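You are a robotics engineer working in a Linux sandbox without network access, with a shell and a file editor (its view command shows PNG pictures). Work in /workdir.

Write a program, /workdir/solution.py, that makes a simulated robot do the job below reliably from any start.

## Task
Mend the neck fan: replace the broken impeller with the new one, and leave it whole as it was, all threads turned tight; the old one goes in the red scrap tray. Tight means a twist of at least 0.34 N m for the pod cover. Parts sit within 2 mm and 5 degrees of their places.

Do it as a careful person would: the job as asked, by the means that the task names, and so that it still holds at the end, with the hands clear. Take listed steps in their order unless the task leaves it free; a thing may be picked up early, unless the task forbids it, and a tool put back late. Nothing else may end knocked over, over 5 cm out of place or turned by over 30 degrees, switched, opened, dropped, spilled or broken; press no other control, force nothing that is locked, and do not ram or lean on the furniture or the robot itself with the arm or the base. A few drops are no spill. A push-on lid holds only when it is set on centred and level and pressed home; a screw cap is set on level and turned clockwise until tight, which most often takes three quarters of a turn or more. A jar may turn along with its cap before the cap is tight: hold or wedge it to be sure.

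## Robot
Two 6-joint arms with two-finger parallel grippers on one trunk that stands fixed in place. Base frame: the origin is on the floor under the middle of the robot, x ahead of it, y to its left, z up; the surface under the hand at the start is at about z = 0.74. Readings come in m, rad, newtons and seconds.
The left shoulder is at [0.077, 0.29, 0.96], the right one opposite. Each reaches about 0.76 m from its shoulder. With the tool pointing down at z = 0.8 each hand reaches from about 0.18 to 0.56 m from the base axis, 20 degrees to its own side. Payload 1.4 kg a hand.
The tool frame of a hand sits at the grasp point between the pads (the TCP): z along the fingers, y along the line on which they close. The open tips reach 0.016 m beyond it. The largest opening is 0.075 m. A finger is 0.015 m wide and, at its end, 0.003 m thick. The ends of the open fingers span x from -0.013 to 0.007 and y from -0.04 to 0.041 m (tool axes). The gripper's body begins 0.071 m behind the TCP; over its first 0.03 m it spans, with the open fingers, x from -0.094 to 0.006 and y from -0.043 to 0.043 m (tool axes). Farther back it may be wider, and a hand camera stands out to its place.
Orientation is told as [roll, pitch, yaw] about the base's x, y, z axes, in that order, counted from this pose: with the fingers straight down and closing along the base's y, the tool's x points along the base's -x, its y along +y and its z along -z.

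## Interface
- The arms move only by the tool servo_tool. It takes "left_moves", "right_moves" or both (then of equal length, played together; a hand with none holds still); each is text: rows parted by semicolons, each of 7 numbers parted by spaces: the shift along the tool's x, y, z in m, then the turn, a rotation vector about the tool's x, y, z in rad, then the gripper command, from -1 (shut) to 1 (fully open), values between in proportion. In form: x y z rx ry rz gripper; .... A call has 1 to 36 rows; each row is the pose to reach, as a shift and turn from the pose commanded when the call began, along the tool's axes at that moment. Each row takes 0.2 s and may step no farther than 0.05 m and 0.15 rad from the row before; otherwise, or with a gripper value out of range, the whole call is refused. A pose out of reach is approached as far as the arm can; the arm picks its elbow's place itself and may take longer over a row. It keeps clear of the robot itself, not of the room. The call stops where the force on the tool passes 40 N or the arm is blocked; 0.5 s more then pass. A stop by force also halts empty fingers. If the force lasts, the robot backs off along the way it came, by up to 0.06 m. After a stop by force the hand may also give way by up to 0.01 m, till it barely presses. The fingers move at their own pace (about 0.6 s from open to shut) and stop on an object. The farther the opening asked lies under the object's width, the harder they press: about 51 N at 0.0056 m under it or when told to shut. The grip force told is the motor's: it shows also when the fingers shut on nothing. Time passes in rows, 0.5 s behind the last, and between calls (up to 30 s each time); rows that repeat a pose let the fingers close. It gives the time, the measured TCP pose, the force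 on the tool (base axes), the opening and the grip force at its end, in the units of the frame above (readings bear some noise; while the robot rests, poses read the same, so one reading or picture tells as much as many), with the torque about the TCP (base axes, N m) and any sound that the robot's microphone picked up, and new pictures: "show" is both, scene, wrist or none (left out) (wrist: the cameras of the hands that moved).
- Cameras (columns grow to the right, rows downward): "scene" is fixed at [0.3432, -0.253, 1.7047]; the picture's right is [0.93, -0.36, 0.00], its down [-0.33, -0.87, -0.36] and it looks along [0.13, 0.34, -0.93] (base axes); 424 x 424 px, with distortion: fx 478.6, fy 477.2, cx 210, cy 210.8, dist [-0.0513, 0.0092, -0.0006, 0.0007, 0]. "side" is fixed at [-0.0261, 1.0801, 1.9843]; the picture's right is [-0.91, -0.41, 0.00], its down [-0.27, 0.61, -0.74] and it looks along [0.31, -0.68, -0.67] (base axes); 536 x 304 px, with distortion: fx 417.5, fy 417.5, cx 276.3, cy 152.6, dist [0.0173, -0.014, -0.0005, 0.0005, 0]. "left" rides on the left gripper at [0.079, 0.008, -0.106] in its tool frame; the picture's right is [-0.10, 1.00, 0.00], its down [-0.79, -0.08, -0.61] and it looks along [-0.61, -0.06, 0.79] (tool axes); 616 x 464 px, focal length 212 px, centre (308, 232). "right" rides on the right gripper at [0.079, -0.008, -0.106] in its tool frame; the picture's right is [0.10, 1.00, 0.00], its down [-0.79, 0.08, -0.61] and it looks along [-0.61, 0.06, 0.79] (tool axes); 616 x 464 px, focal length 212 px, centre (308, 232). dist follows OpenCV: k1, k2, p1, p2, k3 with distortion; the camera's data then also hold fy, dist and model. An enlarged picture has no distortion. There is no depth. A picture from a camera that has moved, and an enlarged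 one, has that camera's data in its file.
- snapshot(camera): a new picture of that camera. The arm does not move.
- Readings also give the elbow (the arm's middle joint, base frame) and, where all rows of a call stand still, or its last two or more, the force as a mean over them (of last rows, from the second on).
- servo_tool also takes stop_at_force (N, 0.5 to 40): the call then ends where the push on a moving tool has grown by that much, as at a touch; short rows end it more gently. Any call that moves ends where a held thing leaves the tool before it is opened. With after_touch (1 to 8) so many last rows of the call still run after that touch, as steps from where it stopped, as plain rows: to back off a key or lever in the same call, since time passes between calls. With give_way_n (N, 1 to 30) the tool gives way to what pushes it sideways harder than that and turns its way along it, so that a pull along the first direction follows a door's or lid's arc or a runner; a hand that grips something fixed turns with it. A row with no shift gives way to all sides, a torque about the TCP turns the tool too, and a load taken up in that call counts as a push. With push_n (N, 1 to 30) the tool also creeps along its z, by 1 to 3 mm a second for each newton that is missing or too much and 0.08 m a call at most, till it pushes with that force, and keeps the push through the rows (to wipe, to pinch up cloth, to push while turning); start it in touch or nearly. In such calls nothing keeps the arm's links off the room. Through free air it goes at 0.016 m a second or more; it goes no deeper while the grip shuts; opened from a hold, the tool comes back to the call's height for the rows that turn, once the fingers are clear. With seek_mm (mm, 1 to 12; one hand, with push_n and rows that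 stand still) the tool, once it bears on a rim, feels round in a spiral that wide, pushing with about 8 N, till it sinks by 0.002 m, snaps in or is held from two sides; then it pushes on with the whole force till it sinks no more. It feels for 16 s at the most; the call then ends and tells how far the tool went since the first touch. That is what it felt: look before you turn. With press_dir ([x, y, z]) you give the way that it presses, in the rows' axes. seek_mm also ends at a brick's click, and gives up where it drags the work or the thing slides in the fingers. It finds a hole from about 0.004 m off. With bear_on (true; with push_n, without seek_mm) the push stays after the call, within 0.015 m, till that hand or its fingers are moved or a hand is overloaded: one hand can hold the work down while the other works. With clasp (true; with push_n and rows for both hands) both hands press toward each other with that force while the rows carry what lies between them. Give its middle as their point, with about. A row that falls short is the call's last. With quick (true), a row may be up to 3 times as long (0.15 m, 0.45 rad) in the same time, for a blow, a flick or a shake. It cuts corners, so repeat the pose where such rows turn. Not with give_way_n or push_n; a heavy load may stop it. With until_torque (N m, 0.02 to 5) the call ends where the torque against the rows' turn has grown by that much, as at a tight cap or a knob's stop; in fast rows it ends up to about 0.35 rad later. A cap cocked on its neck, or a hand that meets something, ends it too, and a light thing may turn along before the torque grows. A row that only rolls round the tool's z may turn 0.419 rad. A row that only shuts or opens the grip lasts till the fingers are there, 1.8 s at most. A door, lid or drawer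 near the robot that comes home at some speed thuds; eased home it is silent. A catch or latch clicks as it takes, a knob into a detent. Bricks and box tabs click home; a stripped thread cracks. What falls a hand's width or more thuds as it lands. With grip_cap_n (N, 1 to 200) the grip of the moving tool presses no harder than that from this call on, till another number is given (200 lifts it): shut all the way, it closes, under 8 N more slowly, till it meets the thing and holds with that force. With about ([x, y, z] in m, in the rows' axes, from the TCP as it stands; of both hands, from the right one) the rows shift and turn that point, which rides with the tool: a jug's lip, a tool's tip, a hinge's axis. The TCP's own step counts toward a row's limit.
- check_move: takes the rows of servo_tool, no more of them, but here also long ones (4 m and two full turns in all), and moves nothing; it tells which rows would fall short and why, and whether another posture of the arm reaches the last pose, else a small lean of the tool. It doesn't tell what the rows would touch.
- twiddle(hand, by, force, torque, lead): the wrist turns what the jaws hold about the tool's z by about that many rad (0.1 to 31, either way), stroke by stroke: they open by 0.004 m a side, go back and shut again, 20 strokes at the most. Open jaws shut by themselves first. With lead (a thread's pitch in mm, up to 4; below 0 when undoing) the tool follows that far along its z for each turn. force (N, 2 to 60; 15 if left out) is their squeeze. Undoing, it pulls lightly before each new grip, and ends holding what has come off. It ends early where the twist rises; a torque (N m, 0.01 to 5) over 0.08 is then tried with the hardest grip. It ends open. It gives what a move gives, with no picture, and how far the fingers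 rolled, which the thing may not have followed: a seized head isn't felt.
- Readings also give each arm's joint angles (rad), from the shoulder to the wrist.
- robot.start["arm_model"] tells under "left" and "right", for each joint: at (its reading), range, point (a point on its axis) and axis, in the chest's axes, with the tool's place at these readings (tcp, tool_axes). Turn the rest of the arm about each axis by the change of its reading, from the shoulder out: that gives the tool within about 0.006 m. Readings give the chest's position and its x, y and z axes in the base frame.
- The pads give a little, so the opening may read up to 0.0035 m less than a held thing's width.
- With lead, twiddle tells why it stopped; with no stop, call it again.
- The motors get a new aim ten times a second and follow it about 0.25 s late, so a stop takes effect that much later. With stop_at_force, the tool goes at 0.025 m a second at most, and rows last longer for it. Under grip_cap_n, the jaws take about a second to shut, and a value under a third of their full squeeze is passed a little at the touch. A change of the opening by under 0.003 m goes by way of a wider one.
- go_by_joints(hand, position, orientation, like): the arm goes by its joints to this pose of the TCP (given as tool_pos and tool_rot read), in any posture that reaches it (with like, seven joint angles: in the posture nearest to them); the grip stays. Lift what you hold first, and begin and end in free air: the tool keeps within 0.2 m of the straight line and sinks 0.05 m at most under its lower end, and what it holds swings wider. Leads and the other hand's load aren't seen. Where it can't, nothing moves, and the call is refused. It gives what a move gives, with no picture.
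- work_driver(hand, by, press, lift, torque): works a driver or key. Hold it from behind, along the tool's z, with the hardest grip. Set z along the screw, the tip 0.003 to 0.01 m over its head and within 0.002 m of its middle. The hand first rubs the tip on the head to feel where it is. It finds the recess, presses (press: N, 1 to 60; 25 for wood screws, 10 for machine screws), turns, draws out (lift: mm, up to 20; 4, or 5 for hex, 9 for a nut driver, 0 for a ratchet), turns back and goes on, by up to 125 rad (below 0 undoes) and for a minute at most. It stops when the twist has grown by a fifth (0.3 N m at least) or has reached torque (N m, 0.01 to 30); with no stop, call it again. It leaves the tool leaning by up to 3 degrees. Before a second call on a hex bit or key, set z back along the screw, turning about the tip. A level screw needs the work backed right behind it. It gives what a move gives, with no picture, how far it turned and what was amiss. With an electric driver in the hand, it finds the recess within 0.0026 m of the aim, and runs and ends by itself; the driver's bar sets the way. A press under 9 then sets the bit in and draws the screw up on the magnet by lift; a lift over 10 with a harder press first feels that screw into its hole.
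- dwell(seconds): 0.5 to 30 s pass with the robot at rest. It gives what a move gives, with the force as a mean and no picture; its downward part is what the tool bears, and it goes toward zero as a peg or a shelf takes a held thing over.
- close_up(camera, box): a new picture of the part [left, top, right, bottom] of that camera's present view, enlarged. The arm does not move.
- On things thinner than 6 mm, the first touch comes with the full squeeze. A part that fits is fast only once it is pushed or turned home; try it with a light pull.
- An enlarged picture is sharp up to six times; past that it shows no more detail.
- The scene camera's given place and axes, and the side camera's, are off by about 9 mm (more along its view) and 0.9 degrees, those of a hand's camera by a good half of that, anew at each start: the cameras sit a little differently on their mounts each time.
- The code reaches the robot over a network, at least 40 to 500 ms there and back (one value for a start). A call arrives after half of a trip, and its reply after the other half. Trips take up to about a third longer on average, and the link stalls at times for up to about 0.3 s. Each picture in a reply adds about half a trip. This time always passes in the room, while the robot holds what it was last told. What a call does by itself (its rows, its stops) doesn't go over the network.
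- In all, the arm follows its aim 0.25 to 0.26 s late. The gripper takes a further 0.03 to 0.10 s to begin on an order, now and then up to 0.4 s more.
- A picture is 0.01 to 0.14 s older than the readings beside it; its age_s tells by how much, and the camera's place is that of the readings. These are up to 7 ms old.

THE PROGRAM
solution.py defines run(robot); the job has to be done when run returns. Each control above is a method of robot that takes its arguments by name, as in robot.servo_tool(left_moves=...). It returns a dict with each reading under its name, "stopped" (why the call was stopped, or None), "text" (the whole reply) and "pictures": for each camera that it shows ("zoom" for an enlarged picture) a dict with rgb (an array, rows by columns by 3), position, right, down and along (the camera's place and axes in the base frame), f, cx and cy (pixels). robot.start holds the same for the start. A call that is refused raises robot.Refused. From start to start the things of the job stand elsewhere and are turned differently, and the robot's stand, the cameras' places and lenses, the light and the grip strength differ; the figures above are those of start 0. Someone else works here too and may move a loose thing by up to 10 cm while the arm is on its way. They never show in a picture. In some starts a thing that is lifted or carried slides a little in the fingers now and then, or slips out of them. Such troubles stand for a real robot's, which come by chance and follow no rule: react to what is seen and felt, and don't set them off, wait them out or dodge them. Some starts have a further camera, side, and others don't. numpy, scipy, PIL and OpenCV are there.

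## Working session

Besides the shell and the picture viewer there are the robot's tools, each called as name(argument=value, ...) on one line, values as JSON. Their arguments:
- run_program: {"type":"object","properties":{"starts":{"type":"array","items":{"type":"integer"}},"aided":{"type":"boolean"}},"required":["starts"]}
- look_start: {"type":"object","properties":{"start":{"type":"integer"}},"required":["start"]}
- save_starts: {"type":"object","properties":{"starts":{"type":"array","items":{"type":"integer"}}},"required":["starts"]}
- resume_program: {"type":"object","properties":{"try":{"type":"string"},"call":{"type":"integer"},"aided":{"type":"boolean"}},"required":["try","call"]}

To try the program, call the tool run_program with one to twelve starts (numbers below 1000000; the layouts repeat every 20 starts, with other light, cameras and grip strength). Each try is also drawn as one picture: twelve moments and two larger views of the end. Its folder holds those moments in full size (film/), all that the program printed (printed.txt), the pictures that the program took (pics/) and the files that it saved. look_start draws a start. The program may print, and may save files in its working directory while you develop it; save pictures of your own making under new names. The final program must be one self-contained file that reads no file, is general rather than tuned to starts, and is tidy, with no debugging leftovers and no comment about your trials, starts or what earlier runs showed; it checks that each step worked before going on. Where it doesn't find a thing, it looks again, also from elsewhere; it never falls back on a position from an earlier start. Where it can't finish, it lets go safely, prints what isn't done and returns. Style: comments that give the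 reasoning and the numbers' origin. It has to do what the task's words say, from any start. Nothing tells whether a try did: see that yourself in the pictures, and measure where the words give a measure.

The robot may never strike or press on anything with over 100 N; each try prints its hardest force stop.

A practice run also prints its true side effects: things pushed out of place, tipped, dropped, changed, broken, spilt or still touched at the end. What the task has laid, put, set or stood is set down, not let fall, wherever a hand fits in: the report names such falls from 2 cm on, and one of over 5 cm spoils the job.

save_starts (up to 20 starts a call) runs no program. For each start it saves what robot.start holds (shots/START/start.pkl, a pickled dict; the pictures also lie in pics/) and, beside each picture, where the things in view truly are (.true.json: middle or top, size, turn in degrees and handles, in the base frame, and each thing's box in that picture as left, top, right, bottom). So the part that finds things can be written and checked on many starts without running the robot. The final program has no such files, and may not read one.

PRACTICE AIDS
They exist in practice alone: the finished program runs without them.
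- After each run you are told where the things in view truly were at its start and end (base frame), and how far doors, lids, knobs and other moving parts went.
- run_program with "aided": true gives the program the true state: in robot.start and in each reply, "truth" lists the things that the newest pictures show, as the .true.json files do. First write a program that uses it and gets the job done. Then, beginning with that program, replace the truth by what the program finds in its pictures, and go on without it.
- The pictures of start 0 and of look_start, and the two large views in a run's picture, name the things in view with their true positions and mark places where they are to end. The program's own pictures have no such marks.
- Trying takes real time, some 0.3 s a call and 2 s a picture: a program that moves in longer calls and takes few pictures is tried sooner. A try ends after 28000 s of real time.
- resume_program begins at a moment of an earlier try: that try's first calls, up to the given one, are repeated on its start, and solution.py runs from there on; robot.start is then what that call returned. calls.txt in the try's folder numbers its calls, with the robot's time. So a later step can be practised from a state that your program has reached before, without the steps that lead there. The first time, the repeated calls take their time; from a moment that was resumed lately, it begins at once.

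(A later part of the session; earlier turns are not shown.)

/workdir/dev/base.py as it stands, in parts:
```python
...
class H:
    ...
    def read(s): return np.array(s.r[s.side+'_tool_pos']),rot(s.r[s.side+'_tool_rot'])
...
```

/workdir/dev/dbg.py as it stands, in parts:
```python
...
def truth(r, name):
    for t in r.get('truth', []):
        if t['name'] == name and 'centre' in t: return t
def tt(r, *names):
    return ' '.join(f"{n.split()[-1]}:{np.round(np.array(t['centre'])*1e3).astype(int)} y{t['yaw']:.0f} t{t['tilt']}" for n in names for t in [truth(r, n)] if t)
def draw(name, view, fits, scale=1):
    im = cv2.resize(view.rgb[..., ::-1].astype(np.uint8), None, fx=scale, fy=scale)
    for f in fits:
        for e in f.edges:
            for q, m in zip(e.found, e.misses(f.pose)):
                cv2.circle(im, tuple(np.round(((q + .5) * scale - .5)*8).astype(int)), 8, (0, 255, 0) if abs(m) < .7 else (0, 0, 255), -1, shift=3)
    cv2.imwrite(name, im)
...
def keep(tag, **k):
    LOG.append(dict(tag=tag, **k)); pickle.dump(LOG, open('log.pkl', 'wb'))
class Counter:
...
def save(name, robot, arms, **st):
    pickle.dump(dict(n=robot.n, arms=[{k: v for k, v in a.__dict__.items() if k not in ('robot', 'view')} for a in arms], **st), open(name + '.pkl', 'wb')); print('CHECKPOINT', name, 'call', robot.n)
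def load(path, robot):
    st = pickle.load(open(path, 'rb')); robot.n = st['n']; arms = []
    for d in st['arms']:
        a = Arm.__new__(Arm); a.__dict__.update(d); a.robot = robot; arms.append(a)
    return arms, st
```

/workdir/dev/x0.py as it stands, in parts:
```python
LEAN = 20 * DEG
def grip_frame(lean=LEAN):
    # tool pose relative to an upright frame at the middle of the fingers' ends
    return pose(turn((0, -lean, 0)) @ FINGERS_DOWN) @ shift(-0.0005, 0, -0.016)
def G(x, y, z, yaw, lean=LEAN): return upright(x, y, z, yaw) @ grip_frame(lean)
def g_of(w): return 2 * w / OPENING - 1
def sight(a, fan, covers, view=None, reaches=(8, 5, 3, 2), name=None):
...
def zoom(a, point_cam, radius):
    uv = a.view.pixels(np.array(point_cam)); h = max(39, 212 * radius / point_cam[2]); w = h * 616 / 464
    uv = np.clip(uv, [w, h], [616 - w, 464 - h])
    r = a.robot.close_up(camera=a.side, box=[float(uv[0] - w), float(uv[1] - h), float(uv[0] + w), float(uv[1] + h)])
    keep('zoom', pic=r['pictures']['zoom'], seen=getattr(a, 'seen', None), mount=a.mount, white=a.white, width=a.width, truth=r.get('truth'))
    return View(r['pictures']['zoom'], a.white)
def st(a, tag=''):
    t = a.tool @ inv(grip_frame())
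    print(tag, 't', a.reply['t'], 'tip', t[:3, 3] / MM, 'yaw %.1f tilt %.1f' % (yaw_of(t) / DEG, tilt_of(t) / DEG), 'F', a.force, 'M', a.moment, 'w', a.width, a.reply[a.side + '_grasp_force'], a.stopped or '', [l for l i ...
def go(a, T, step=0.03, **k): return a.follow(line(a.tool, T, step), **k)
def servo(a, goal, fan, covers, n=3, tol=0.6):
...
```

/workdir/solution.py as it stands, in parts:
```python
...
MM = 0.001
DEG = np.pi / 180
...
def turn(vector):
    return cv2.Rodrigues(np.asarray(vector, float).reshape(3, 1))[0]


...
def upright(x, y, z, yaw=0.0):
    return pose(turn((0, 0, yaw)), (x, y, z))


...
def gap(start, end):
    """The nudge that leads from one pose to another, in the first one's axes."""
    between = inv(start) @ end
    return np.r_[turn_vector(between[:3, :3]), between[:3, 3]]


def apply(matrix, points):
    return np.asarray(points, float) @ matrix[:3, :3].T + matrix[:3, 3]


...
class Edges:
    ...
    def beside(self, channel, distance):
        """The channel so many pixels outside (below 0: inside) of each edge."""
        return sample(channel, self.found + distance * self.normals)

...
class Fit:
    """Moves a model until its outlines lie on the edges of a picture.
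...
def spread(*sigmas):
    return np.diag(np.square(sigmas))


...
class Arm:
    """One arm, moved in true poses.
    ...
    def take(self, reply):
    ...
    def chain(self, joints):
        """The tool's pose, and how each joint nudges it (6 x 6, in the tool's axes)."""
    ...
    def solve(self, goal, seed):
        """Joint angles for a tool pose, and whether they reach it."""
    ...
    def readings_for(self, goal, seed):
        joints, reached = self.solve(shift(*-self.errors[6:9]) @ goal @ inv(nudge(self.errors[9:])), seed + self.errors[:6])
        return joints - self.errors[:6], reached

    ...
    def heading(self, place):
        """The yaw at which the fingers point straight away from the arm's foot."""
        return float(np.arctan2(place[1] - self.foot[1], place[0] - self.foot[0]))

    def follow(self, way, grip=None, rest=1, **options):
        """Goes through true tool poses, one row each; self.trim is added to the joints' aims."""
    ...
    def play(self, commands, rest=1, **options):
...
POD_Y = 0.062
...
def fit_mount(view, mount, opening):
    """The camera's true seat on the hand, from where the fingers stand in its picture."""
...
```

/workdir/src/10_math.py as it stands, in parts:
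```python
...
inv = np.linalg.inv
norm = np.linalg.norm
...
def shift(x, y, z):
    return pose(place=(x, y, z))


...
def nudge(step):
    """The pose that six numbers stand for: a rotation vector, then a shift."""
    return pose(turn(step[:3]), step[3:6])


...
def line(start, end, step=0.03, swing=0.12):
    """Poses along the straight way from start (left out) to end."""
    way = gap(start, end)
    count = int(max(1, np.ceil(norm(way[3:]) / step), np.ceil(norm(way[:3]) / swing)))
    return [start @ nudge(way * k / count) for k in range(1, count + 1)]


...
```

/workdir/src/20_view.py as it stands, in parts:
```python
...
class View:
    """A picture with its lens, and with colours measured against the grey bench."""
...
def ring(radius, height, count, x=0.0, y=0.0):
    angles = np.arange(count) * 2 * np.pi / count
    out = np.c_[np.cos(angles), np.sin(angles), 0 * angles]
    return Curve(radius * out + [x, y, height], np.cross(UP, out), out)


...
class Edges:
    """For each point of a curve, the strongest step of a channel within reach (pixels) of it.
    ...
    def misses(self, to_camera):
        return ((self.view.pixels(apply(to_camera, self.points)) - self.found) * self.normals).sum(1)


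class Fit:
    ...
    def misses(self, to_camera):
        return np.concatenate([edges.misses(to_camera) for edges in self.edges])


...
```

View /workdir/v/a.png

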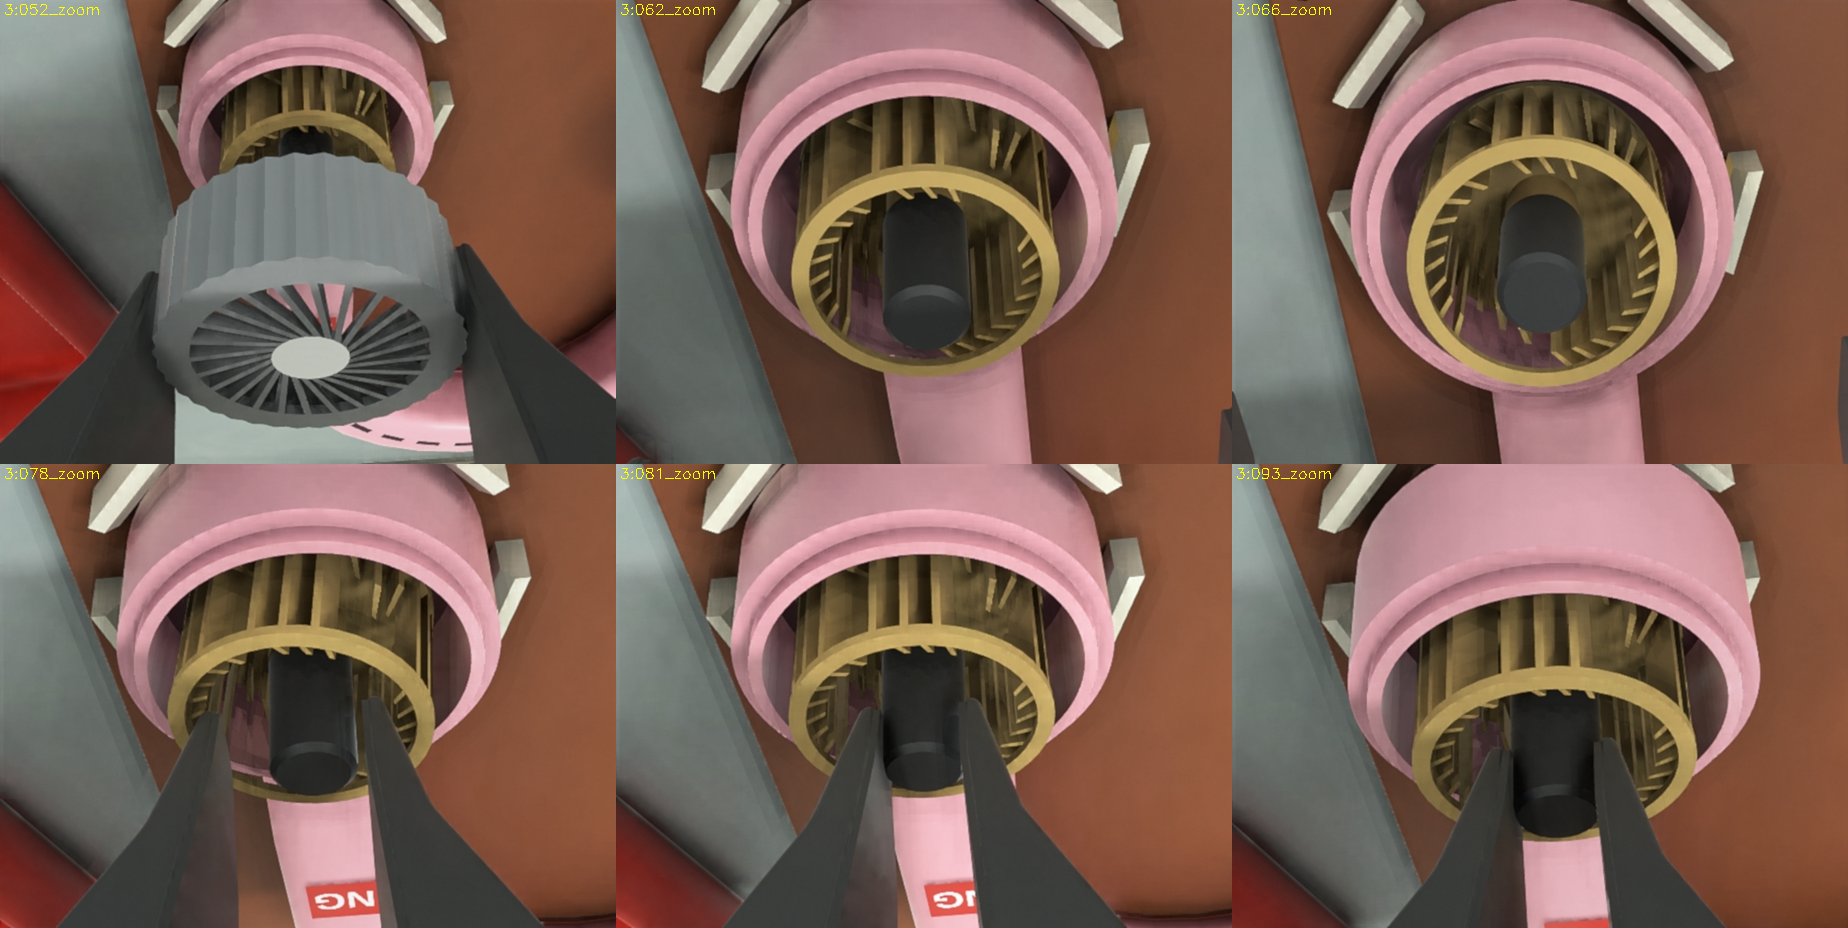

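```bash
cd /workdir; cat > dev/x4.py <<'EOF'
def run(robot):
    robot = Counter(robot)
    c = np.array(truth(robot.start, 'pod cover')['centre'])
    a = Arm(robot, 'left' if c[1] > 0 else 'right'); b = Arm(robot, 'right' if c[1] > 0 else 'left')
    go(b, G(0.25, -0.35 if c[1] > 0 else 0.35, 0.95, 0))
    h = a.heading(c)
    go(a, G(c[0], c[1], 0.86, h))
    q0 = a.solve(a.command, a.joints)[0]
    D = []
    def cmd(q, rest=0):
        a.play([a.chain(q)[0]], rest=rest); D.append((q - q0, a.joints - q0, a.force, a.moment))
    seq = np.r_[np.arange(0, 13), np.arange(11, -13, -1), np.arange(-11, 1)] * 0.1 * DEG
    for s in seq: cmd(q0 + s * np.array([1, 1, 1, 2, 2, 2]))
    for s in [0] * 5: cmd(q0)
    rng = np.random.default_rng(0)
    for k in range(30): cmd(q0 + rng.normal(size=6) * DEG * np.array([1, 1, 1, 2, 2, 2]) * 0.7, rest=1)
    pickle.dump(D, open('D.pkl', 'wb'))
EOF
cat src/[1-4]0_*.py dev/dbg.py dev/x0.py dev/x4.py > solution.py
```

```text
(no output)
```

run_program(starts=[3,5], aided=true)

```text
start 3: the program ran to its end; ended at 82 s after 86 calls; force stops 0; side effects: none; picture: runs/012_start3/film.png
truly, at the start (base frame, m): new impeller middle [0.367, 0.03, 0.752], turned -85.0 degrees; pod cover middle [0.455, 0.123, 0.78], turned -90.0 degrees; broken impeller middle [0.455, 0.123, 0.768], turned -90.0 degrees; red scrap tray top [0.543, 0.0, 0.744], turned 16.0 degrees; pink fan box middle [0.385, -0.226, 0.778], turned -91.0 degrees; neck fan body middle [0.522, 0.185, 0.769], turned -90.0 degrees; purple fan box middle [0.385, -0.312, 0.778], turned -90.0 degrees; red scrap tray middle [0.543, 0.0, 0.755], turned 16.0 degrees; scent pad middle [0.503, 0.505, 0.745], turned -90.0 degrees; white lead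 box middle [0.398, -0.391, 0.76], turned -89.0 degrees; yellow key middle [0.363, 0.575, 0.745], turned -90.0 degrees; blue cell middle [0.453, 0.573, 0.754], turned -90.0 degrees; scent cap middle [0.568, 0.505, 0.745], turned -90.0 degrees; shipping label middle [0.568, -0.34, 0.815], turned -90.0 degrees
truly, at the end (base frame, m): new impeller middle [0.367, 0.03, 0.752], turned -85.0 degrees; pod cover middle [0.455, 0.123, 0.78], turned -90.0 degrees; broken impeller middle [0.455, 0.123, 0.768], turned -90.0 degrees; red scrap tray top [0.543, 0.0, 0.744], turned 16.0 degrees; neck fan body middle [0.522, 0.185, 0.769], turned -90.0 degrees; red scrap tray middle [0.543, 0.0, 0.755], turned 16.0 degrees; purple fan box middle [0.385, -0.312, 0.778], turned -90.0 degrees; white lead box middle [0.398, -0.391, 0.76], turned -89.0 degrees; pink fan box middle [0.385, -0.226, 0.778], turned -91.0 degrees; fan carton left bottom flap middle [0.35, -0.55, 0.749], turned to 0.0 degrees (shut 90.0, open 0.0); fan carton front bottom flap middle [0.347, -0.57, 0.742], turned to 0.0 degrees (shut 90.0, open 0.0); shipping label middle [0.568, -0.34, 0.815], turned -90.0 degrees; fan carton left wall middle [0.448, -0.55, 0.749], turned to 2.0 degrees (shut 90.0, open 0.0); leaflet middle [0.809, 0.057, 0.873], turned -85.0 degrees; fan carton middle [0.448, -0.57, 0.742], turned -90.0 degrees; label feeder middle [0.594, -0.34, 0.777], turned -90.0 degrees
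truly, parts that move: fan carton left bottom flap turns from 90 (shut) to 0 (open) degrees: 0 at the start, 0 to 0 on the way, 0 at the end; fan carton front bottom flap turns from 90 (shut) to 0 (open) degrees: 0 at the start, 0 to 0 on the way, 0 at the end; fan carton left wall turns from 90 (shut) to 0 (open) degrees: 2 at the start, 2 to 2 on the way, 2 at the end

start 5: the program ran to its end; ended at 79 s after 86 calls; force stops 0; side effects: none; picture: runs/012_start5/film.png
truly, at the start (base frame, m): new impeller middle [0.319, -0.065, 0.752], turned -59.0 degrees; pod cover middle [0.455, -0.027, 0.78], turned -90.0 degrees; broken impeller middle [0.455, -0.027, 0.768], turned -90.0 degrees; red scrap tray top [0.538, -0.173, 0.744], turned 30.0 degrees; pink fan box middle [0.385, -0.376, 0.778], turned -91.0 degrees; red scrap tray middle [0.538, -0.173, 0.755], turned 30.0 degrees; neck fan body middle [0.522, 0.035, 0.769], turned -90.0 degrees; purple fan box middle [0.385, -0.462, 0.778], turned -90.0 degrees; scent pad middle [0.503, 0.355, 0.745], turned -90.0 degrees; yellow key middle [0.363, 0.425, 0.745], turned -90.0 degrees; shipping label middle [0.568, -0.49, 0.815], turned -90.0 degrees; blue cell middle [0.453, 0.423, 0.754], turned -90.0 degrees; white lead box middle [0.398, -0.541, 0.76], turned -89.0 degrees; scent cap middle [0.568, 0.355, 0.745], turned -90.0 degrees; label feeder middle [0.594, -0.49, 0.777], turned -90.0 degrees; white key middle [0.363, 0.48, 0.745], turned -90.0 degrees
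truly, at the end (base frame, m): new impeller middle [0.319, -0.065, 0.752], turned -59.0 degrees; retaining knob middle [0.455, -0.027, 0.778], turned -90.0 degrees; pod cover middle [0.455, -0.027, 0.78], turned -90.0 degrees; broken impeller middle [0.455, -0.027, 0.768], turned -90.0 degrees; red scrap tray top [0.538, -0.173, 0.744], turned 30.0 degrees; neck fan body middle [0.522, 0.035, 0.769], turned -90.0 degrees; red scrap tray middle [0.538, -0.173, 0.755], turned 30.0 degrees; yellow key middle [0.363, 0.425, 0.745], turned -90.0 degrees; white key middle [0.363, 0.48, 0.745], turned -90.0 degrees; blue cell middle [0.453, 0.423, 0.754], turned -90.0 degrees; strap eye middle [0.356, 0.535, 0.749], turned -90.0 degrees; key board middle [0.453, 0.512, 0.758], turned -90.0 degrees; scent pad middle [0.503, 0.355, 0.745], turned -90.0 degrees; pink fan box middle [0.385, -0.376, 0.778], turned -91.0 degrees; leaflet middle [0.802, -0.121, 0.873], turned -82.0 degrees; scent cap middle [0.568, 0.355, 0.745], turned -90.0 degrees
```

```bash
cd /workdir; python3 -c "import matplotlib; print(matplotlib.__version__)"; cat > dev/p1.py <<'EOF'
import pickle, numpy as np, cv2
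np.set_printoptions(precision=2, suppress=True, linewidth=200)
rows=[]
for r in ('012_start3','012_start5'):
    D=pickle.load(open(f'runs/{r}/D.pkl','rb'))
    C=np.degrees([d[0] for d in D]);Q=np.degrees([d[1] for d in D])
    ims=[]
    for j in range(6):
        im=np.full((300,600,3),255,np.uint8)
        s=40 if j<3 else 20
        for k in range(len(C)-1):
            cv2.line(im,(k*7,int(150-s*C[k,j])),(k*7+7,int(150-s*C[k+1,j])),(200,0,0),1)
            cv2.line(im,(k*7,int(150-s*Q[k,j])),(k*7+7,int(150-s*Q[k+1,j])),(0,0,200),1)
            cv2.circle(im,(k*7,int(150-s*Q[k,j])),2,(0,0,200),-1)
        cv2.putText(im,f'j{j}',(5,15),0,.5,(0,0,0));ims.append(im)
        e=(Q-C)[54:,j];sg=np.sign(np.diff(Q[53:,j]))
        print(r,j,'up',e[sg>0].mean().round(2),e[sg>0].std().round(2),'down',e[sg<0].mean().round(2),e[sg<0].std().round(2))
    rows+= [np.hstack(ims[:3]),np.hstack(ims[3:])]
cv2.imwrite('v/a.png',np.vstack(rows))
EOF
python3 dev/p1.py
```

```text
012_start3 0 up 0.04 0.11 down 0.08 0.12
012_start3 1 up -0.33 0.19 down -0.15 0.12
012_start3 2 up 0.38 0.24 down 0.38 0.18
012_start3 3 up -0.4 0.18 down 0.06 0.23
012_start3 4 up -0.13 0.11 down 0.19 0.2
012_start3 5 up -0.18 0.08 down 0.28 0.16
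012_start5 0 up -0.03 0.07 down 0.03 0.08
012_start5 1 up -0.22 0.2 down -0.04 0.28
012_start5 2 up 0.27 0.27 down 0.09 0.42
012_start5 3 up -0.28 0.22 down 0.25 0.29
012_start5 4 up -0.25 0.21 down 0.23 0.1
012_start5 5 up -0.29 0.14 down 0.13 0.12Traceback (most recent call last):
  File "<string>", line 1, in <module>
    import matplotlib; print(matplotlib.__version__)
    ^^^^^^^^^^^^^^^^^
ModuleNotFoundError: No module named 'matplotlib'
```

View /workdir/v/a.png

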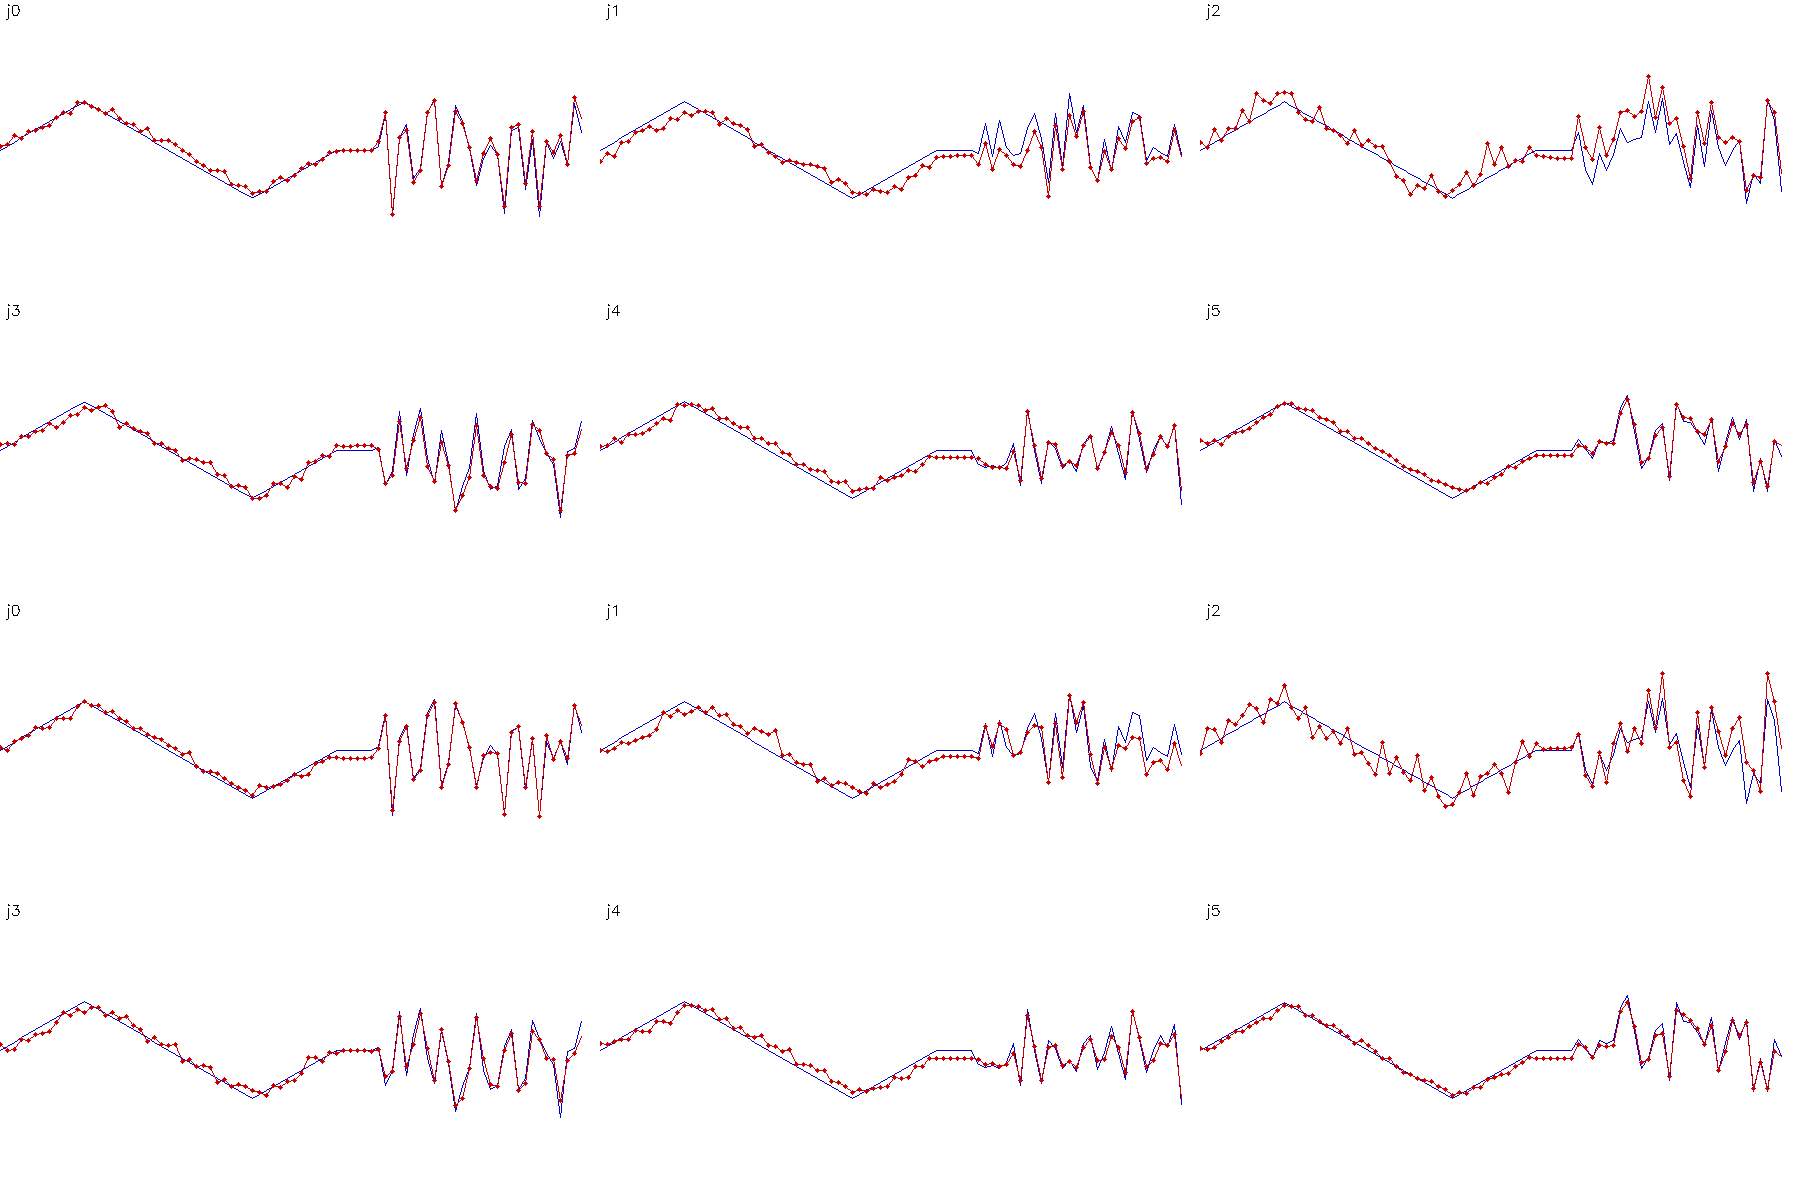

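```bash
cd /workdir; cat > dev/p2.py <<'EOF'
import pickle, numpy as np, sys
exec(open('solution.py').read())
class R: pass
for r,s,side in (('012_start3',3,'left'),('012_start5',5,'right')):
    R.start=pickle.load(open(f'shots/{s}/start.pkl','rb'))
    a=Arm(R,side); c=[.455,.123] if s==3 else [.455,-.027]
    q0=a.solve(G(c[0],c[1],.86,a.heading(c)),a.joints)[0]
    D=pickle.load(open(f'runs/{r}/D.pkl','rb'))
    E=np.array([a.chain(q0+d[1])[0][:3,3]-a.chain(q0+d[0])[0][:3,3] for d in D])/MM
    h=a.heading(c); E=E@turn((0,0,h))
    print(r); print(E.T.round(1))
    print('step sd small',np.diff(E[:49],axis=0).std(0),'big',np.diff(E[54:],axis=0).std(0), 'sd', E[:49].std(0), E[54:].std(0))
    print(np.array([d[2] for d in D]).T.round(0).astype(int))
EOF
python3 dev/p2.py
```

```text
012_start3
[[-1.8 -0.  -0.7  0.2 -0.   0.2 -1.   0.5 -0.9  0.5  0.7  0.5  0.3 -0.5 -0.1 -1.1 -1.1 -0.9 -0.6 -0.5 -0.7 -0.5 -1.2 -0.7 -1.7 -1.6 -0.9 -0.9  0.1 -0.3  0.1 -0.2 -1.  -1.4 -1.  -1.4 -1.2 -0.4 -1.
  -0.5 -0.3 -2.2 -0.3 -0.5 -0.4  0.2  0.3  0.1  0.1  0.4  0.5  0.6  0.6  0.6 -1.3 -2.8 -1.9 -0.5 -3.4 -0.7  0.4 -2.1 -3.  -0.8 -2.5 -1.8  0.4  0.   0.5 -0.9 -1.8 -1.3  0.7 -0.1 -2.5 -2.1 -0.8 -1.5
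  -1.5 -0.4 -2.   1.2  0.1 -0.6]
 [-0.5 -0.2 -0.8 -0.3 -0.3 -0.4 -0.7 -0.2 -0.6 -0.7 -0.7 -0.4 -0.2  0.1  0.4  0.3 -0.5 -0.3  0.4 -0.5  0.4 -0.6  0.1 -0.2 -0.9 -0.5 -0.8 -0.6 -0.8 -0.2 -0.2 -0.6 -0.8  0.2 -0.1 -0.  -0.3 -0.   0.4
  -1.1 -0.2  0.3 -0.1 -1.  -1.1 -0.8 -0.6 -0.5 -0.6 -0.8 -0.8 -0.9 -0.9 -0.9  0.3  0.1 -0.7 -0.1  0.3 -0.2  1.2  0.   0.6  0.5  0.4  1.9  0.9 -0.6  0.  -1.4 -1.5  0.  -1.6 -1.4  0.2 -0.  -1.7 -1.1
   0.9 -2.  -1.1 -0.2 -1.2 -1.2]
 [ 0.9  1.4  1.1  1.   0.7  0.4 -0.9  0.8 -0.5  1.1  0.9  1.   0.9  0.2  0.6 -0.  -0.7 -1.2 -1.2 -1.  -1.4 -1.  -0.6 -0.5 -0.9 -0.7 -0.5 -0.4  0.5  0.   0.4 -1.3 -2.1 -2.  -1.9 -2.1 -2.1 -1.2 -1.2
   0.5  0.9 -1.3  1.2  1.1  1.9  2.2  1.7  1.6  1.9  1.9  1.9  2.   2.   2.   0.   0.7 -0.6  2.2 -0.7 -0.2  0.7  0.2  0.3 -1.3 -0.5  0.4 -0.7  1.7 -0.9 -0.7 -1.1 -1.5  0.  -1.1  0.7 -1.8 -0.1  0.2
  -1.   1.9 -0.3  1.2  0.3 -1.6]]
step sd small [0.76 0.51 0.82] big [1.59 1.15 1.6 ] sd [0.66 0.4  1.19] [1.17 0.95 1.  ]
[[-5  0  1 -1  1  4  3 -2  1  1 -5 -2 -4 -5  1 -1 -2  5 -4 -2  5  6  6 -3  1  4  1 -3  0  4  5  5  4 -1  0  2  5  3 -3  5  4 -3 -4  2 -5  1 -6  6 -6 -5 -4 -4 -4 -4  6 -3  1  0 -1  5  4 -1  2  1  7
   1  5 -1  6  2  6  4 -5 -2 -4  2  2  0  6 -2 -3  4 -4 -1]
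 [ 3  0  1  0  0 -2 -1  1  1  0  3  2  2  2 -1  0  0 -3  1  0 -2 -3 -3  0 -1 -3 -1  0 -1 -2 -3 -2 -3  0 -1  0 -3 -2  2 -3 -2  1  3  0  3  1  3 -2  4  3  3  2  2  2 -2  2  0  1  1 -2 -2  1 -1  0 -3
   1 -3  0 -4  0 -2 -2  3  2  3 -1 -1 -2 -2 -1  3 -4  3  0]
 [ 0  1  2  0  2  2  1  0  0  1  0  1  0  0  2 -1 -2  0 -2 -2  0  1  0 -2 -1  1 -1 -2  0  0  0  0  0  0 -1 -1  0  0 -1  1  0 -2 -1  1 -1  2 -1  0  0  0  0  0  0  0  0 -2 -2  1 -3  1  2  1  1 -2  0
   1  0  2 -1  1  0  0 -1 -1 -1 -1  0  1  1  0 -1 -1  0 -3]]
012_start5
[[-0.7 -1.   0.2  1.  -0.   0.5  0.6  0.3  0.3  0.6  0.1  0.5  0.6  0.8  0.5 -0.6  0.8 -0.4 -0.9 -0.9 -0.1 -0.7  0.2 -0.1  0.1 -0.2 -1.3  0.7 -1.2 -0.8 -0.9 -1.7  0.3 -0.9 -0.7 -0.4 -1.  -0.5 -0.7
   0.9  0.5  0.5  0.4  1.3  1.3 -1.  -1.   0.2  0.4  0.2  0.2  0.2  0.2  0.2  0.9 -1.   0.   0.9 -1.1  0.7  0.5 -0.8 -1.6  0.1 -2.  -1.5 -0.4  0.5  1.6 -0.3 -0.2 -1.4  1.2  0.5 -1.3 -0.2  0.5 -1.7
  -3.5 -0.9 -2.3 -0.9 -0.6 -1.7]
 [-0.4 -1.3 -0.3 -0.2  0.4  0.4  0.  -0.   0.3 -0.   0.   0.6  0.5  0.   0.6 -0.3  0.3  0.4 -0.2  0.2  0.4  0.3  0.2  0.   0.5  0.  -0.4  0.3 -0.3 -1.2 -0.8 -0.1 -0.8  0.1 -0.5 -0.2 -0.2  1.2  0.7
   0.2  0.   0.8  0.2 -0.3 -0.4  0.1  0.2 -0.1 -0.7 -0.7 -0.7 -0.7 -0.7 -0.7 -1.3 -0.8  0.8 -1.2 -0.3  0.8 -1.4  0.1 -1.1 -0.4  0.4 -0.3 -1.   0.6 -1.2  1.4 -0.8 -0.9  0.6  0.7 -0.6 -0.8  0.4 -0.2
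   0.1  1.4  1.1  1.1  0.6  0.6]
 [ 0.4 -1.  -0.1  1.4  0.4  1.4  1.1  0.8  1.2  0.6  0.1  0.7  0.7  1.3  0.4 -1.   0.2 -0.7 -0.9 -1.1 -0.5 -1.9 -1.3 -2.2 -1.6 -2.4 -2.3 -0.1 -1.8 -1.1 -1.4 -2.   0.3 -1.3 -1.  -0.8 -1.6 -0.7 -1.2
   0.7  0.6  1.   0.6  1.5  1.8 -0.2 -0.2  1.7  1.3  1.2  1.1  1.1  1.1  1.1  1.3  1.  -1.7  0.4 -2.5 -1.1 -0.7  1.7  1.  -1.6 -1.6  1.3 -0.7  0.6 -0.7  1.1 -1.4 -0.9  1.9 -0.7  1.8  0.   2.5  1.8
  -2.1  2.4  1.6 -0.4  1.7 -2.5]]
step sd small [0.89 0.53 1.01] big [1.47 1.23 2.3 ] sd [0.74 0.47 1.18] [1.15 0.85 1.51]
[[-5  5 -1 -7 -6 -6  2  2 -4 -5  2  2  2 -5 -5  5 -6 -2  0  1 -4  7  5  7  6 -2  2 -5  1  3 -3 -2 -5  4 -3 -7  4 -2 -3 -5 -3  2 -8 -7 -5  6  6  3  4  2  2  2  2  1  3  1  1 -5  2  4  5 -5 -2  0  7
   0 -2 -6  7  0  6  6  0  8  4 -4  1 -5  1 -1 -5  4  0  0]
 [-4  3 -1 -6 -5 -6  1  1 -5 -6  1  0  1 -3 -4  4 -3  0  0  1 -3  5  5  5  5 -1  2 -3  1  2 -2 -1 -2  3 -2 -4  4 -2 -2 -5 -2  1 -6 -5 -3  4  3  2  2  1  1  1  1  1  1  1 -1 -4  1  3  2 -4 -1  0  3
  -2  0 -4  4 -1  4  4  0  5  1 -2  0 -3  0  0 -3  4 -1  2]
 [ 0 -1  0 -1 -1 -1  2  1 -2  0  1  1  1  0 -1  1 -1 -3 -3 -2 -1  0  0  0  0 -2 -1 -1  0  1 -3 -1 -1  0 -2 -1  0 -1 -2 -1 -2  0 -1 -2  0  0  0  1  2  1  1  1  1  1  2  2 -4 -1 -1  0  1 -1  0 -2  0
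   2 -2  0 -1  2  0  0  1  0  2 -2  1  0 -3  1 -1  0  0 -3]]
```

```bash
cd /workdir; ls runs/011_start3/film; python3 - <<'EOF'
import cv2,glob
f=sorted(glob.glob('runs/011_start3/film/*'));print([cv2.imread(x).shape for x in f][:14])
EOF
```

```text
00_35s.png
01_42s.png
02_42s.png
03_49s.png
04_55s.png
05_60s.png
06_60s.png
07_66s.png
08_72s.png
09_78s.png
10_78s.png
11_80s.png
[(400, 640, 3), (400, 640, 3), (400, 640, 3), (400, 640, 3), (400, 640, 3), (400, 640, 3), (400, 640, 3), (400, 640, 3), (400, 640, 3), (400, 640, 3), (400, 640, 3), (400, 640, 3)]
```

View /workdir/runs/011_start3/film.png

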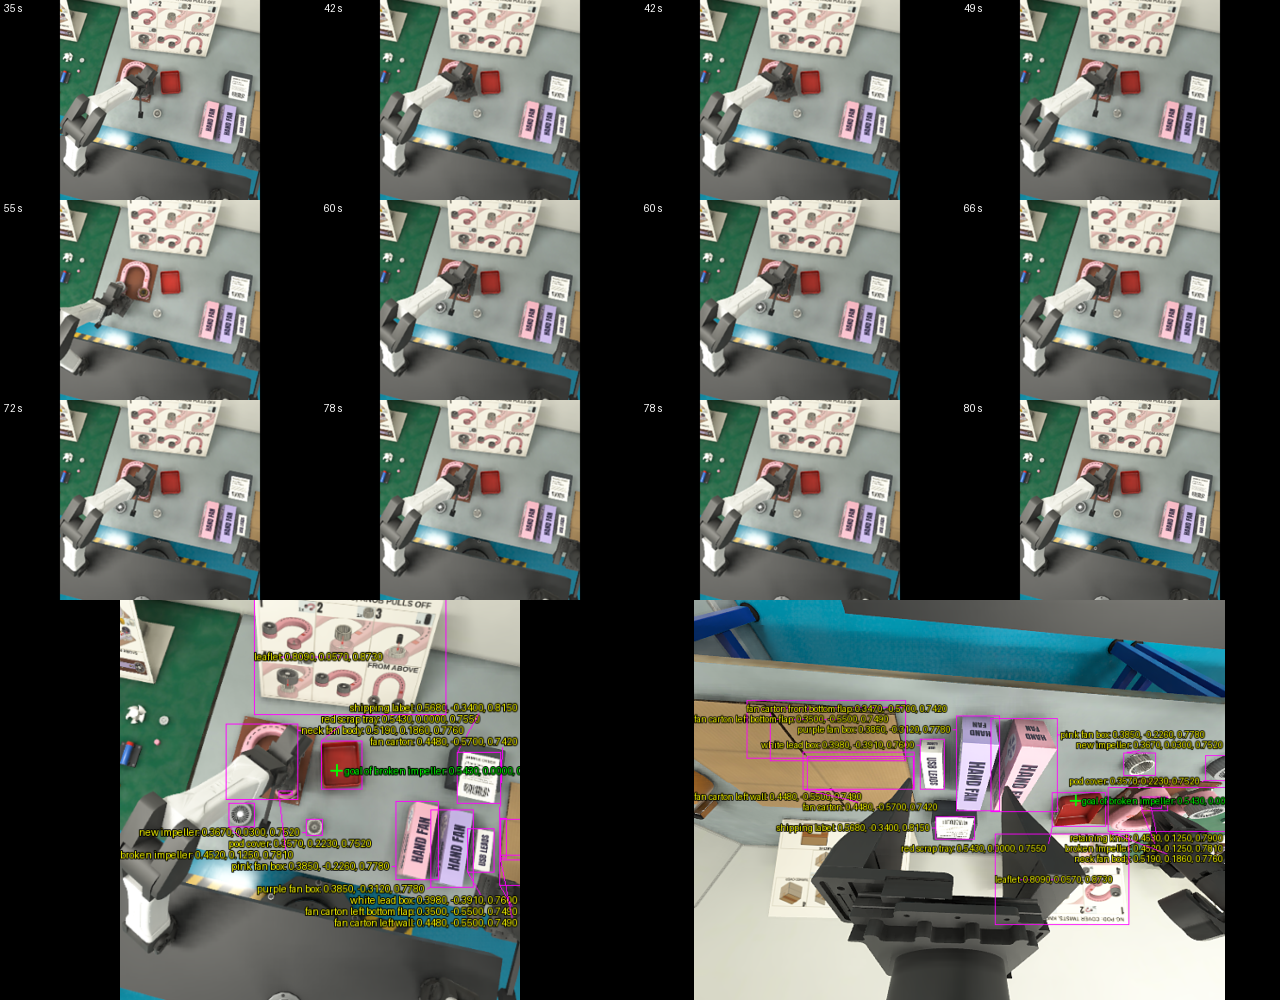

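```bash
cd /workdir; cat > dev/lib.py <<'EOF'
import glob
for _f in sorted(glob.glob('/workdir/src/[1-4]0_*.py')) + ['/workdir/dev/dbg.py', '/workdir/dev/x0.py']: exec(open(_f).read())
from scipy.optimize import least_squares
def multi(entries, circles, axis0, reaches=(14, 8, 5, 3, 2), fixed=(), out='v/a.png', prior=(0.15*DEG, 0.4*MM), cols=2):
    """circles: name -> (r, z, channel fn, sign, part fn(cos to eye), zname); joint fit of the axis, radii, heights"""
    names = list(circles); n = len(entries)
    znames = sorted({c[5] for c in circles.values()}); z0 = {c[5]: c[1] for c in circles.values()}
    x = np.r_[axis0, [circles[k][0] for k in names], [z0[k] for k in znames], np.zeros(6 * n)]; x0 = x.copy(); m = 2 + len(names) + len(znames)
    views = [View(e['pic'], e['white']) for e in entries]
    def cam(x, i): return inv(entries[i]['seen'] @ nudge(x[m + 6 * i:m + 6 * i + 6]) @ entries[i]['mount']) @ shift(x[0], x[1], 0)
    def rz(x, k): return x[2 + names.index(k)], x[2 + len(names) + znames.index(circles[k][5])]
    for reach in reaches:
        E = []
        for i, v in enumerate(views):
            eye = inv(cam(x, i))[:3, 3]; u = np.r_[eye[:2] / norm(eye[:2]), 0]
            for k in names:
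                c = ring(*rz(x, k), 120); c = c[circles[k][4](c.out @ u)]
                e = Edges(v, cam(x, i), c, circles[k][2](v), circles[k][3], reach, 1.0); e.keep(e.strength > 0.012)
                E.append((i, k, e, e.points[:, :2] / norm(e.points[:, :2], axis=1)[:, None]))
        def res(x):
            r = []
            for i, k, e, d in E:
                R, z = rz(x, k); e.points = np.c_[d * R, np.full(len(d), z)]; r.append(e.misses(cam(x, i)))
            pr = [x[m:].reshape(-1, 6) / np.r_[[prior[0]] * 3, [prior[1]] * 3] * 0.7]
            fx = [(x[2 + len(names) + znames.index(k)] - z0[k]) / 1e-5 if k in znames else (x[2 + names.index(k)] - circles[k][0]) / 1e-5 for k in fixed]
            return np.r_[np.concatenate(r), pr[0].ravel(), fx]
        x = least_squares(res, x, loss='cauchy', f_scale=max(.5, reach / 4), x_scale=1e-3).x
    res(x)
    print('axis', x[:2] / MM); print(x[m:].reshape(-1, 6) / np.r_[[DEG] * 3, [MM] * 3])
    for k in names: print(k, np.array(rz(x, k)) / MM, [(int((abs(e.misses(cam(x, i))) < .7).sum()), len(e.points)) for i, kk, e, d in E if kk == k])
    ims = []
    for j, v in enumerate(views):
        im = v.rgb[..., ::-1].astype(np.uint8).copy()
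        for i, k, e, d in E:
            if i == j:
                for q, mm in zip(e.found, e.misses(cam(x, i))): cv2.circle(im, tuple(np.round(q * 8).astype(int)), 8, (0, 255, 0) if abs(mm) < .7 else (0, 0, 255), -1, shift=3)
        ims.append(im)
    while len(ims) % cols: ims.append(ims[0] * 0)
    cv2.imwrite(out, np.vstack([np.hstack(ims[k:k + cols]) for k in range(0, len(ims), cols)]))
    return x
EOF
cat > dev/g1.py <<'EOF'
exec(open('/workdir/dev/lib.py').read())
L10=pickle.load(open('runs/010_start3/log.pkl','rb'));L11=pickle.load(open('runs/011_start3/log.pkl','rb'))
print(len(L10),len(L11))
ent=[L10[1],L10[2],L11[0]] if len(L10)==3 else [L10[-2],L10[-1],L11[0]]
for e in ent: print((e['seen']@e['mount'])[:3,3]/MM)
R=lambda v:v.even[...,0]; B=lambda v:v.even[...,2]
al=lambda c:c>-2
C=dict(nin=(.0245,.771,B,1,lambda c:c>-0.3,'ztop'),nout=(.0267,.771,R,-1,lambda c:c>0.2,'ztop'),nbase=(.0267,.768,R,1,lambda c:c>0.4,'zsh'),sh=(.029,.768,R,-1,lambda c:c>-0.7,'zsh'),
 iout=(.020,.780,R,-1,lambda c:c>0.2,'zi'),iin=(.0175,.780,R,1,al,'zi'))
x=multi(ent[:2],C,[.457,.123],reaches=(12,8,5,3,2),fixed=())
EOF
python3 dev/g1.py
```

```text
3 3
[342.18 134.49 905.15]
[378.38 131.26 938.67]
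[341.54 131.43 873.07]
axis [457.74 122.64]
[[ 0.03  0.09 -0.01 -0.06  0.06  0.21]
 [ 0.04 -0.07 -0.    0.12 -0.05 -0.13]]
nin [ 25.28 769.74] [(71, 71), (71, 71)]
nout [ 27.4  769.74] [(50, 52), (49, 53)]
nbase [ 27.4  766.71] [(39, 40), (31, 33)]
sh [ 30.23 766.71] [(83, 85), (81, 88)]
iout [ 20.27 779.  ] [(49, 52), (30, 39)]
iin [ 17.65 779.  ] [(114, 116), (119, 120)]
```

View /workdir/v/a.png

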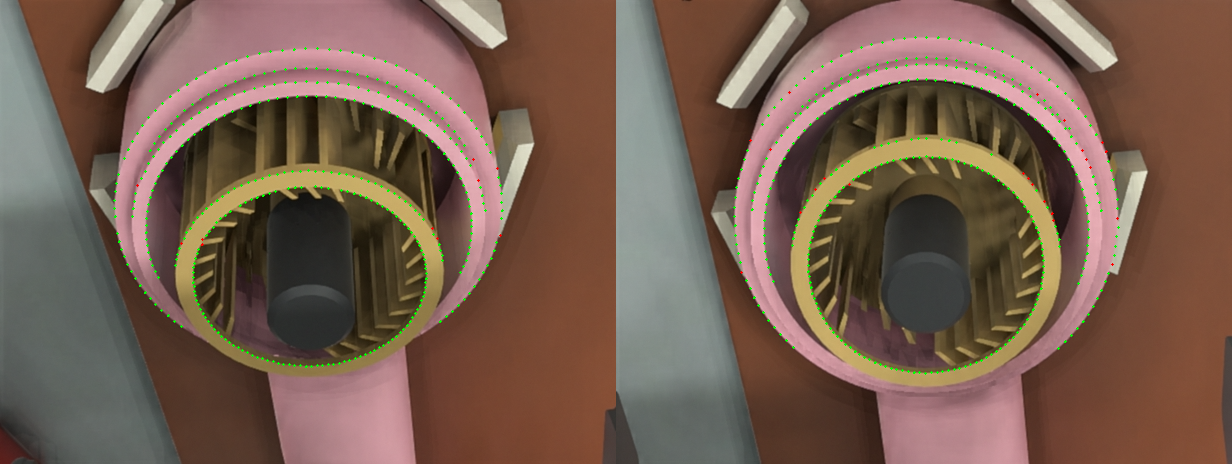

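```bash
cd /workdir; cat >> dev/x0.py <<'EOF'

def arc(curve, to_camera, least):
    eye = inv(to_camera)[:2, 3]
    return curve[curve.out[:, :2] @ (eye / norm(eye)) > least]
def pod_finder(view):
    R, B = view.even[..., 0], view.even[..., 2]
    def find(to_camera, reach):
        res = []
        for r, z, ch, sg, least in ((.025, .771, B, 1, -0.1), (.0271, .771, R, -1, .3), (.0271, .768, R, 1, .5), (.030, .768, R, -1, -.5)):
            if reach > 6 and r > .026: continue
            e = Edges(view, to_camera, arc(ring(r, z, 100), to_camera, least), ch, sg, reach, 1.0)
            if r == .025: e.keep((e.strength > .04) & (e.beside(view.red, 3) > .15) & (e.beside(view.yellow, 3) < 0.02))
            else: e.keep((e.strength > .012) & (e.beside(view.red, -2) > .15) & (e.beside(view.yellow, -2) < 0.02))
            res.append(e)
        return res
    return find
def fit_pod(a, c, name=None, r=0.042):
    cam = a.tool @ a.mount
    v = zoom(a, apply(inv(cam), [c[0], c[1], 0.775]), r)
    P = shift(c[0], c[1], 0); pv = shift(0, 0, .77)
    f = Fit(lambda x: inv(cam) @ P @ pv @ nudge(x) @ inv(pv), spread(.3 * DEG, .3 * DEG, 1e-4, 5 * MM, 5 * MM, 2 * MM), pod_finder(v), (30, 15, 8, 4, 2))
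    if name: draw(name, v, [f])
    p = apply(cam @ f.pose, [0, 0, .77]) - [0, 0, .77]
    print('  pod', f.hits, p / MM, f.x[:2] / DEG)
    return p
def calibrate(a, fan, c):
    h = a.heading(c); sgn = 1 if a.side == 'left' else -1
    go(a, G(c[0] - 0.06, c[1] + 0.03 * sgn, 0.92, 0, 0.2))
    a.view = View(a.robot.snapshot(camera=a.side)['pictures'][a.side]); a.white = a.view.white
    z = zoom(a, apply(inv(a.mount), [0, 0, 0]), 0.048)
    f = fit_mount(z, a.mount, a.width); print(f.hits, f.x); a.mount = inv(f.pose)
    sight(a, fan, (-POD_Y, POD_Y), reaches=(35, 25, 15, 8, 5, 3, 2), name=a.side + '0.png')
    for i, y in enumerate((h, -0.4 * h, 0.4 * h)):
        go(a, G(c[0], c[1], 0.84, y)); sight(a, fan, (), reaches=(15, 8, 5, 3, 2), name=f'{a.side}{i + 1}.png')
def tip(a, lean=LEAN): return (a.tool @ inv(grip_frame(lean)))[:3, 3]
def descend(a, c, zs, yaw, lean=LEAN, off=(0, 0), look=True):
    """visual descent onto the pod axis; returns the correction and the pod's place"""
    d = np.zeros(3); o = turn((0, 0, yaw)) @ [*off, 0]; p = np.r_[c[:2], 0]; aim = p.copy()
    for i, z in enumerate(zs):
        go(a, G(*(aim + o + d + [0, 0, z]), yaw, lean))
        p = fit_pod(a, p, name=f'pod{a.robot.n}.png')
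        e = p + o + [0, 0, z] - tip(a, lean); print('  err', e / MM)
        d += e * (1 if i == 0 else 0.6)
    return aim + o + d, p
def resync(a):
    a.take(a.robot.start); a.command = a.read; a.trim *= 0
EOF
cat > dev/x5.py <<'EOF'
def run(robot):
    robot = Counter(robot)
    c = np.array(truth(robot.start, 'pod cover')['centre'])
    a = Arm(robot, 'right'); b = Arm(robot, 'left')
    fan = upright(c[0], c[1] + POD_Y, 0)
    go(a, G(0.25, -0.3, 0.98, 0))
    calibrate(b, fan, c + [0, 2 * POD_Y, 0]); go(b, G(0.3, 0.3, 0.95, 0))
    calibrate(a, fan, c)
    h = a.heading(c) - 10 * DEG
    servo(a, G(c[0], c[1], 0.80, h - 40 * DEG), fan, (), n=1)
    go(a, G(c[0], c[1], 0.774, h - 40 * DEG))
    for s in range(6):
        a.follow([], grip=-1, rest=4, grip_cap_n=25)
        a.follow([G(c[0], c[1], 0.774 + 0.001 * s + 0.001 * j / 12, h + (-40 + 80 * j / 12) * DEG) for j in range(1, 13)], show='wrist'); st(a); print(tt(a.reply, 'pod cover', 'neck fan body'))
        if s:
            go(a, G(c[0], c[1], 0.783, h + 40 * DEG), show='wrist', step=0.002); st(a, 'lift'); print(tt(a.reply, 'pod cover', 'neck fan body'))
            if truth(a.reply, 'pod cover')['centre'][2] > 0.785 and truth(a.reply, 'neck fan body')['centre'][2] < 0.770: break
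            go(a, G(c[0], c[1], 0.774, h + 40 * DEG), step=0.002)
        a.follow([], grip=1, rest=2)
        go(a, G(c[0], c[1], 0.775, h - 40 * DEG))
    go(a, G(c[0], c[1], 0.81, h + 30 * DEG), step=0.005)
    P = (c[0] - 0.04, c[1] - 0.13)
    go(a, G(*P, 0.81, h)); go(a, G(*P, 0.76, h)); go(a, G(*P, 0.738, h), step=0.002, stop_at_force=6); st(a, 'down')
    a.follow([], grip=1, rest=3); go(a, G(*P, 0.81, h), show='wrist'); print(tt(a.reply, 'pod cover', 'neck fan body'))
    a.grip = g_of(0.018)
    descend(a, c, (0.81, 0.80), 0)
    save('c1', robot, [a, b], fan=fan, c=c, h=h, P=P)
    b.grip = -1
    for yaw in (0, -15, -30):
        goal = G(c[0], c[1] + 2 * POD_Y - 0.015, 0.80, yaw * DEG)
        q, ok = b.readings_for(goal, b.joints); s = gap(b.command, b.chain(q)[0])
        r = robot.check_move(left_moves=' '.join('%.5f' % v for v in (*s[3:], *s[:3], -1))); print(yaw, ok, r['text'][:600])
EOF
cat src/[1-4]0_*.py dev/dbg.py dev/x0.py dev/x5.py > solution.py
```

```text
(no output)
```

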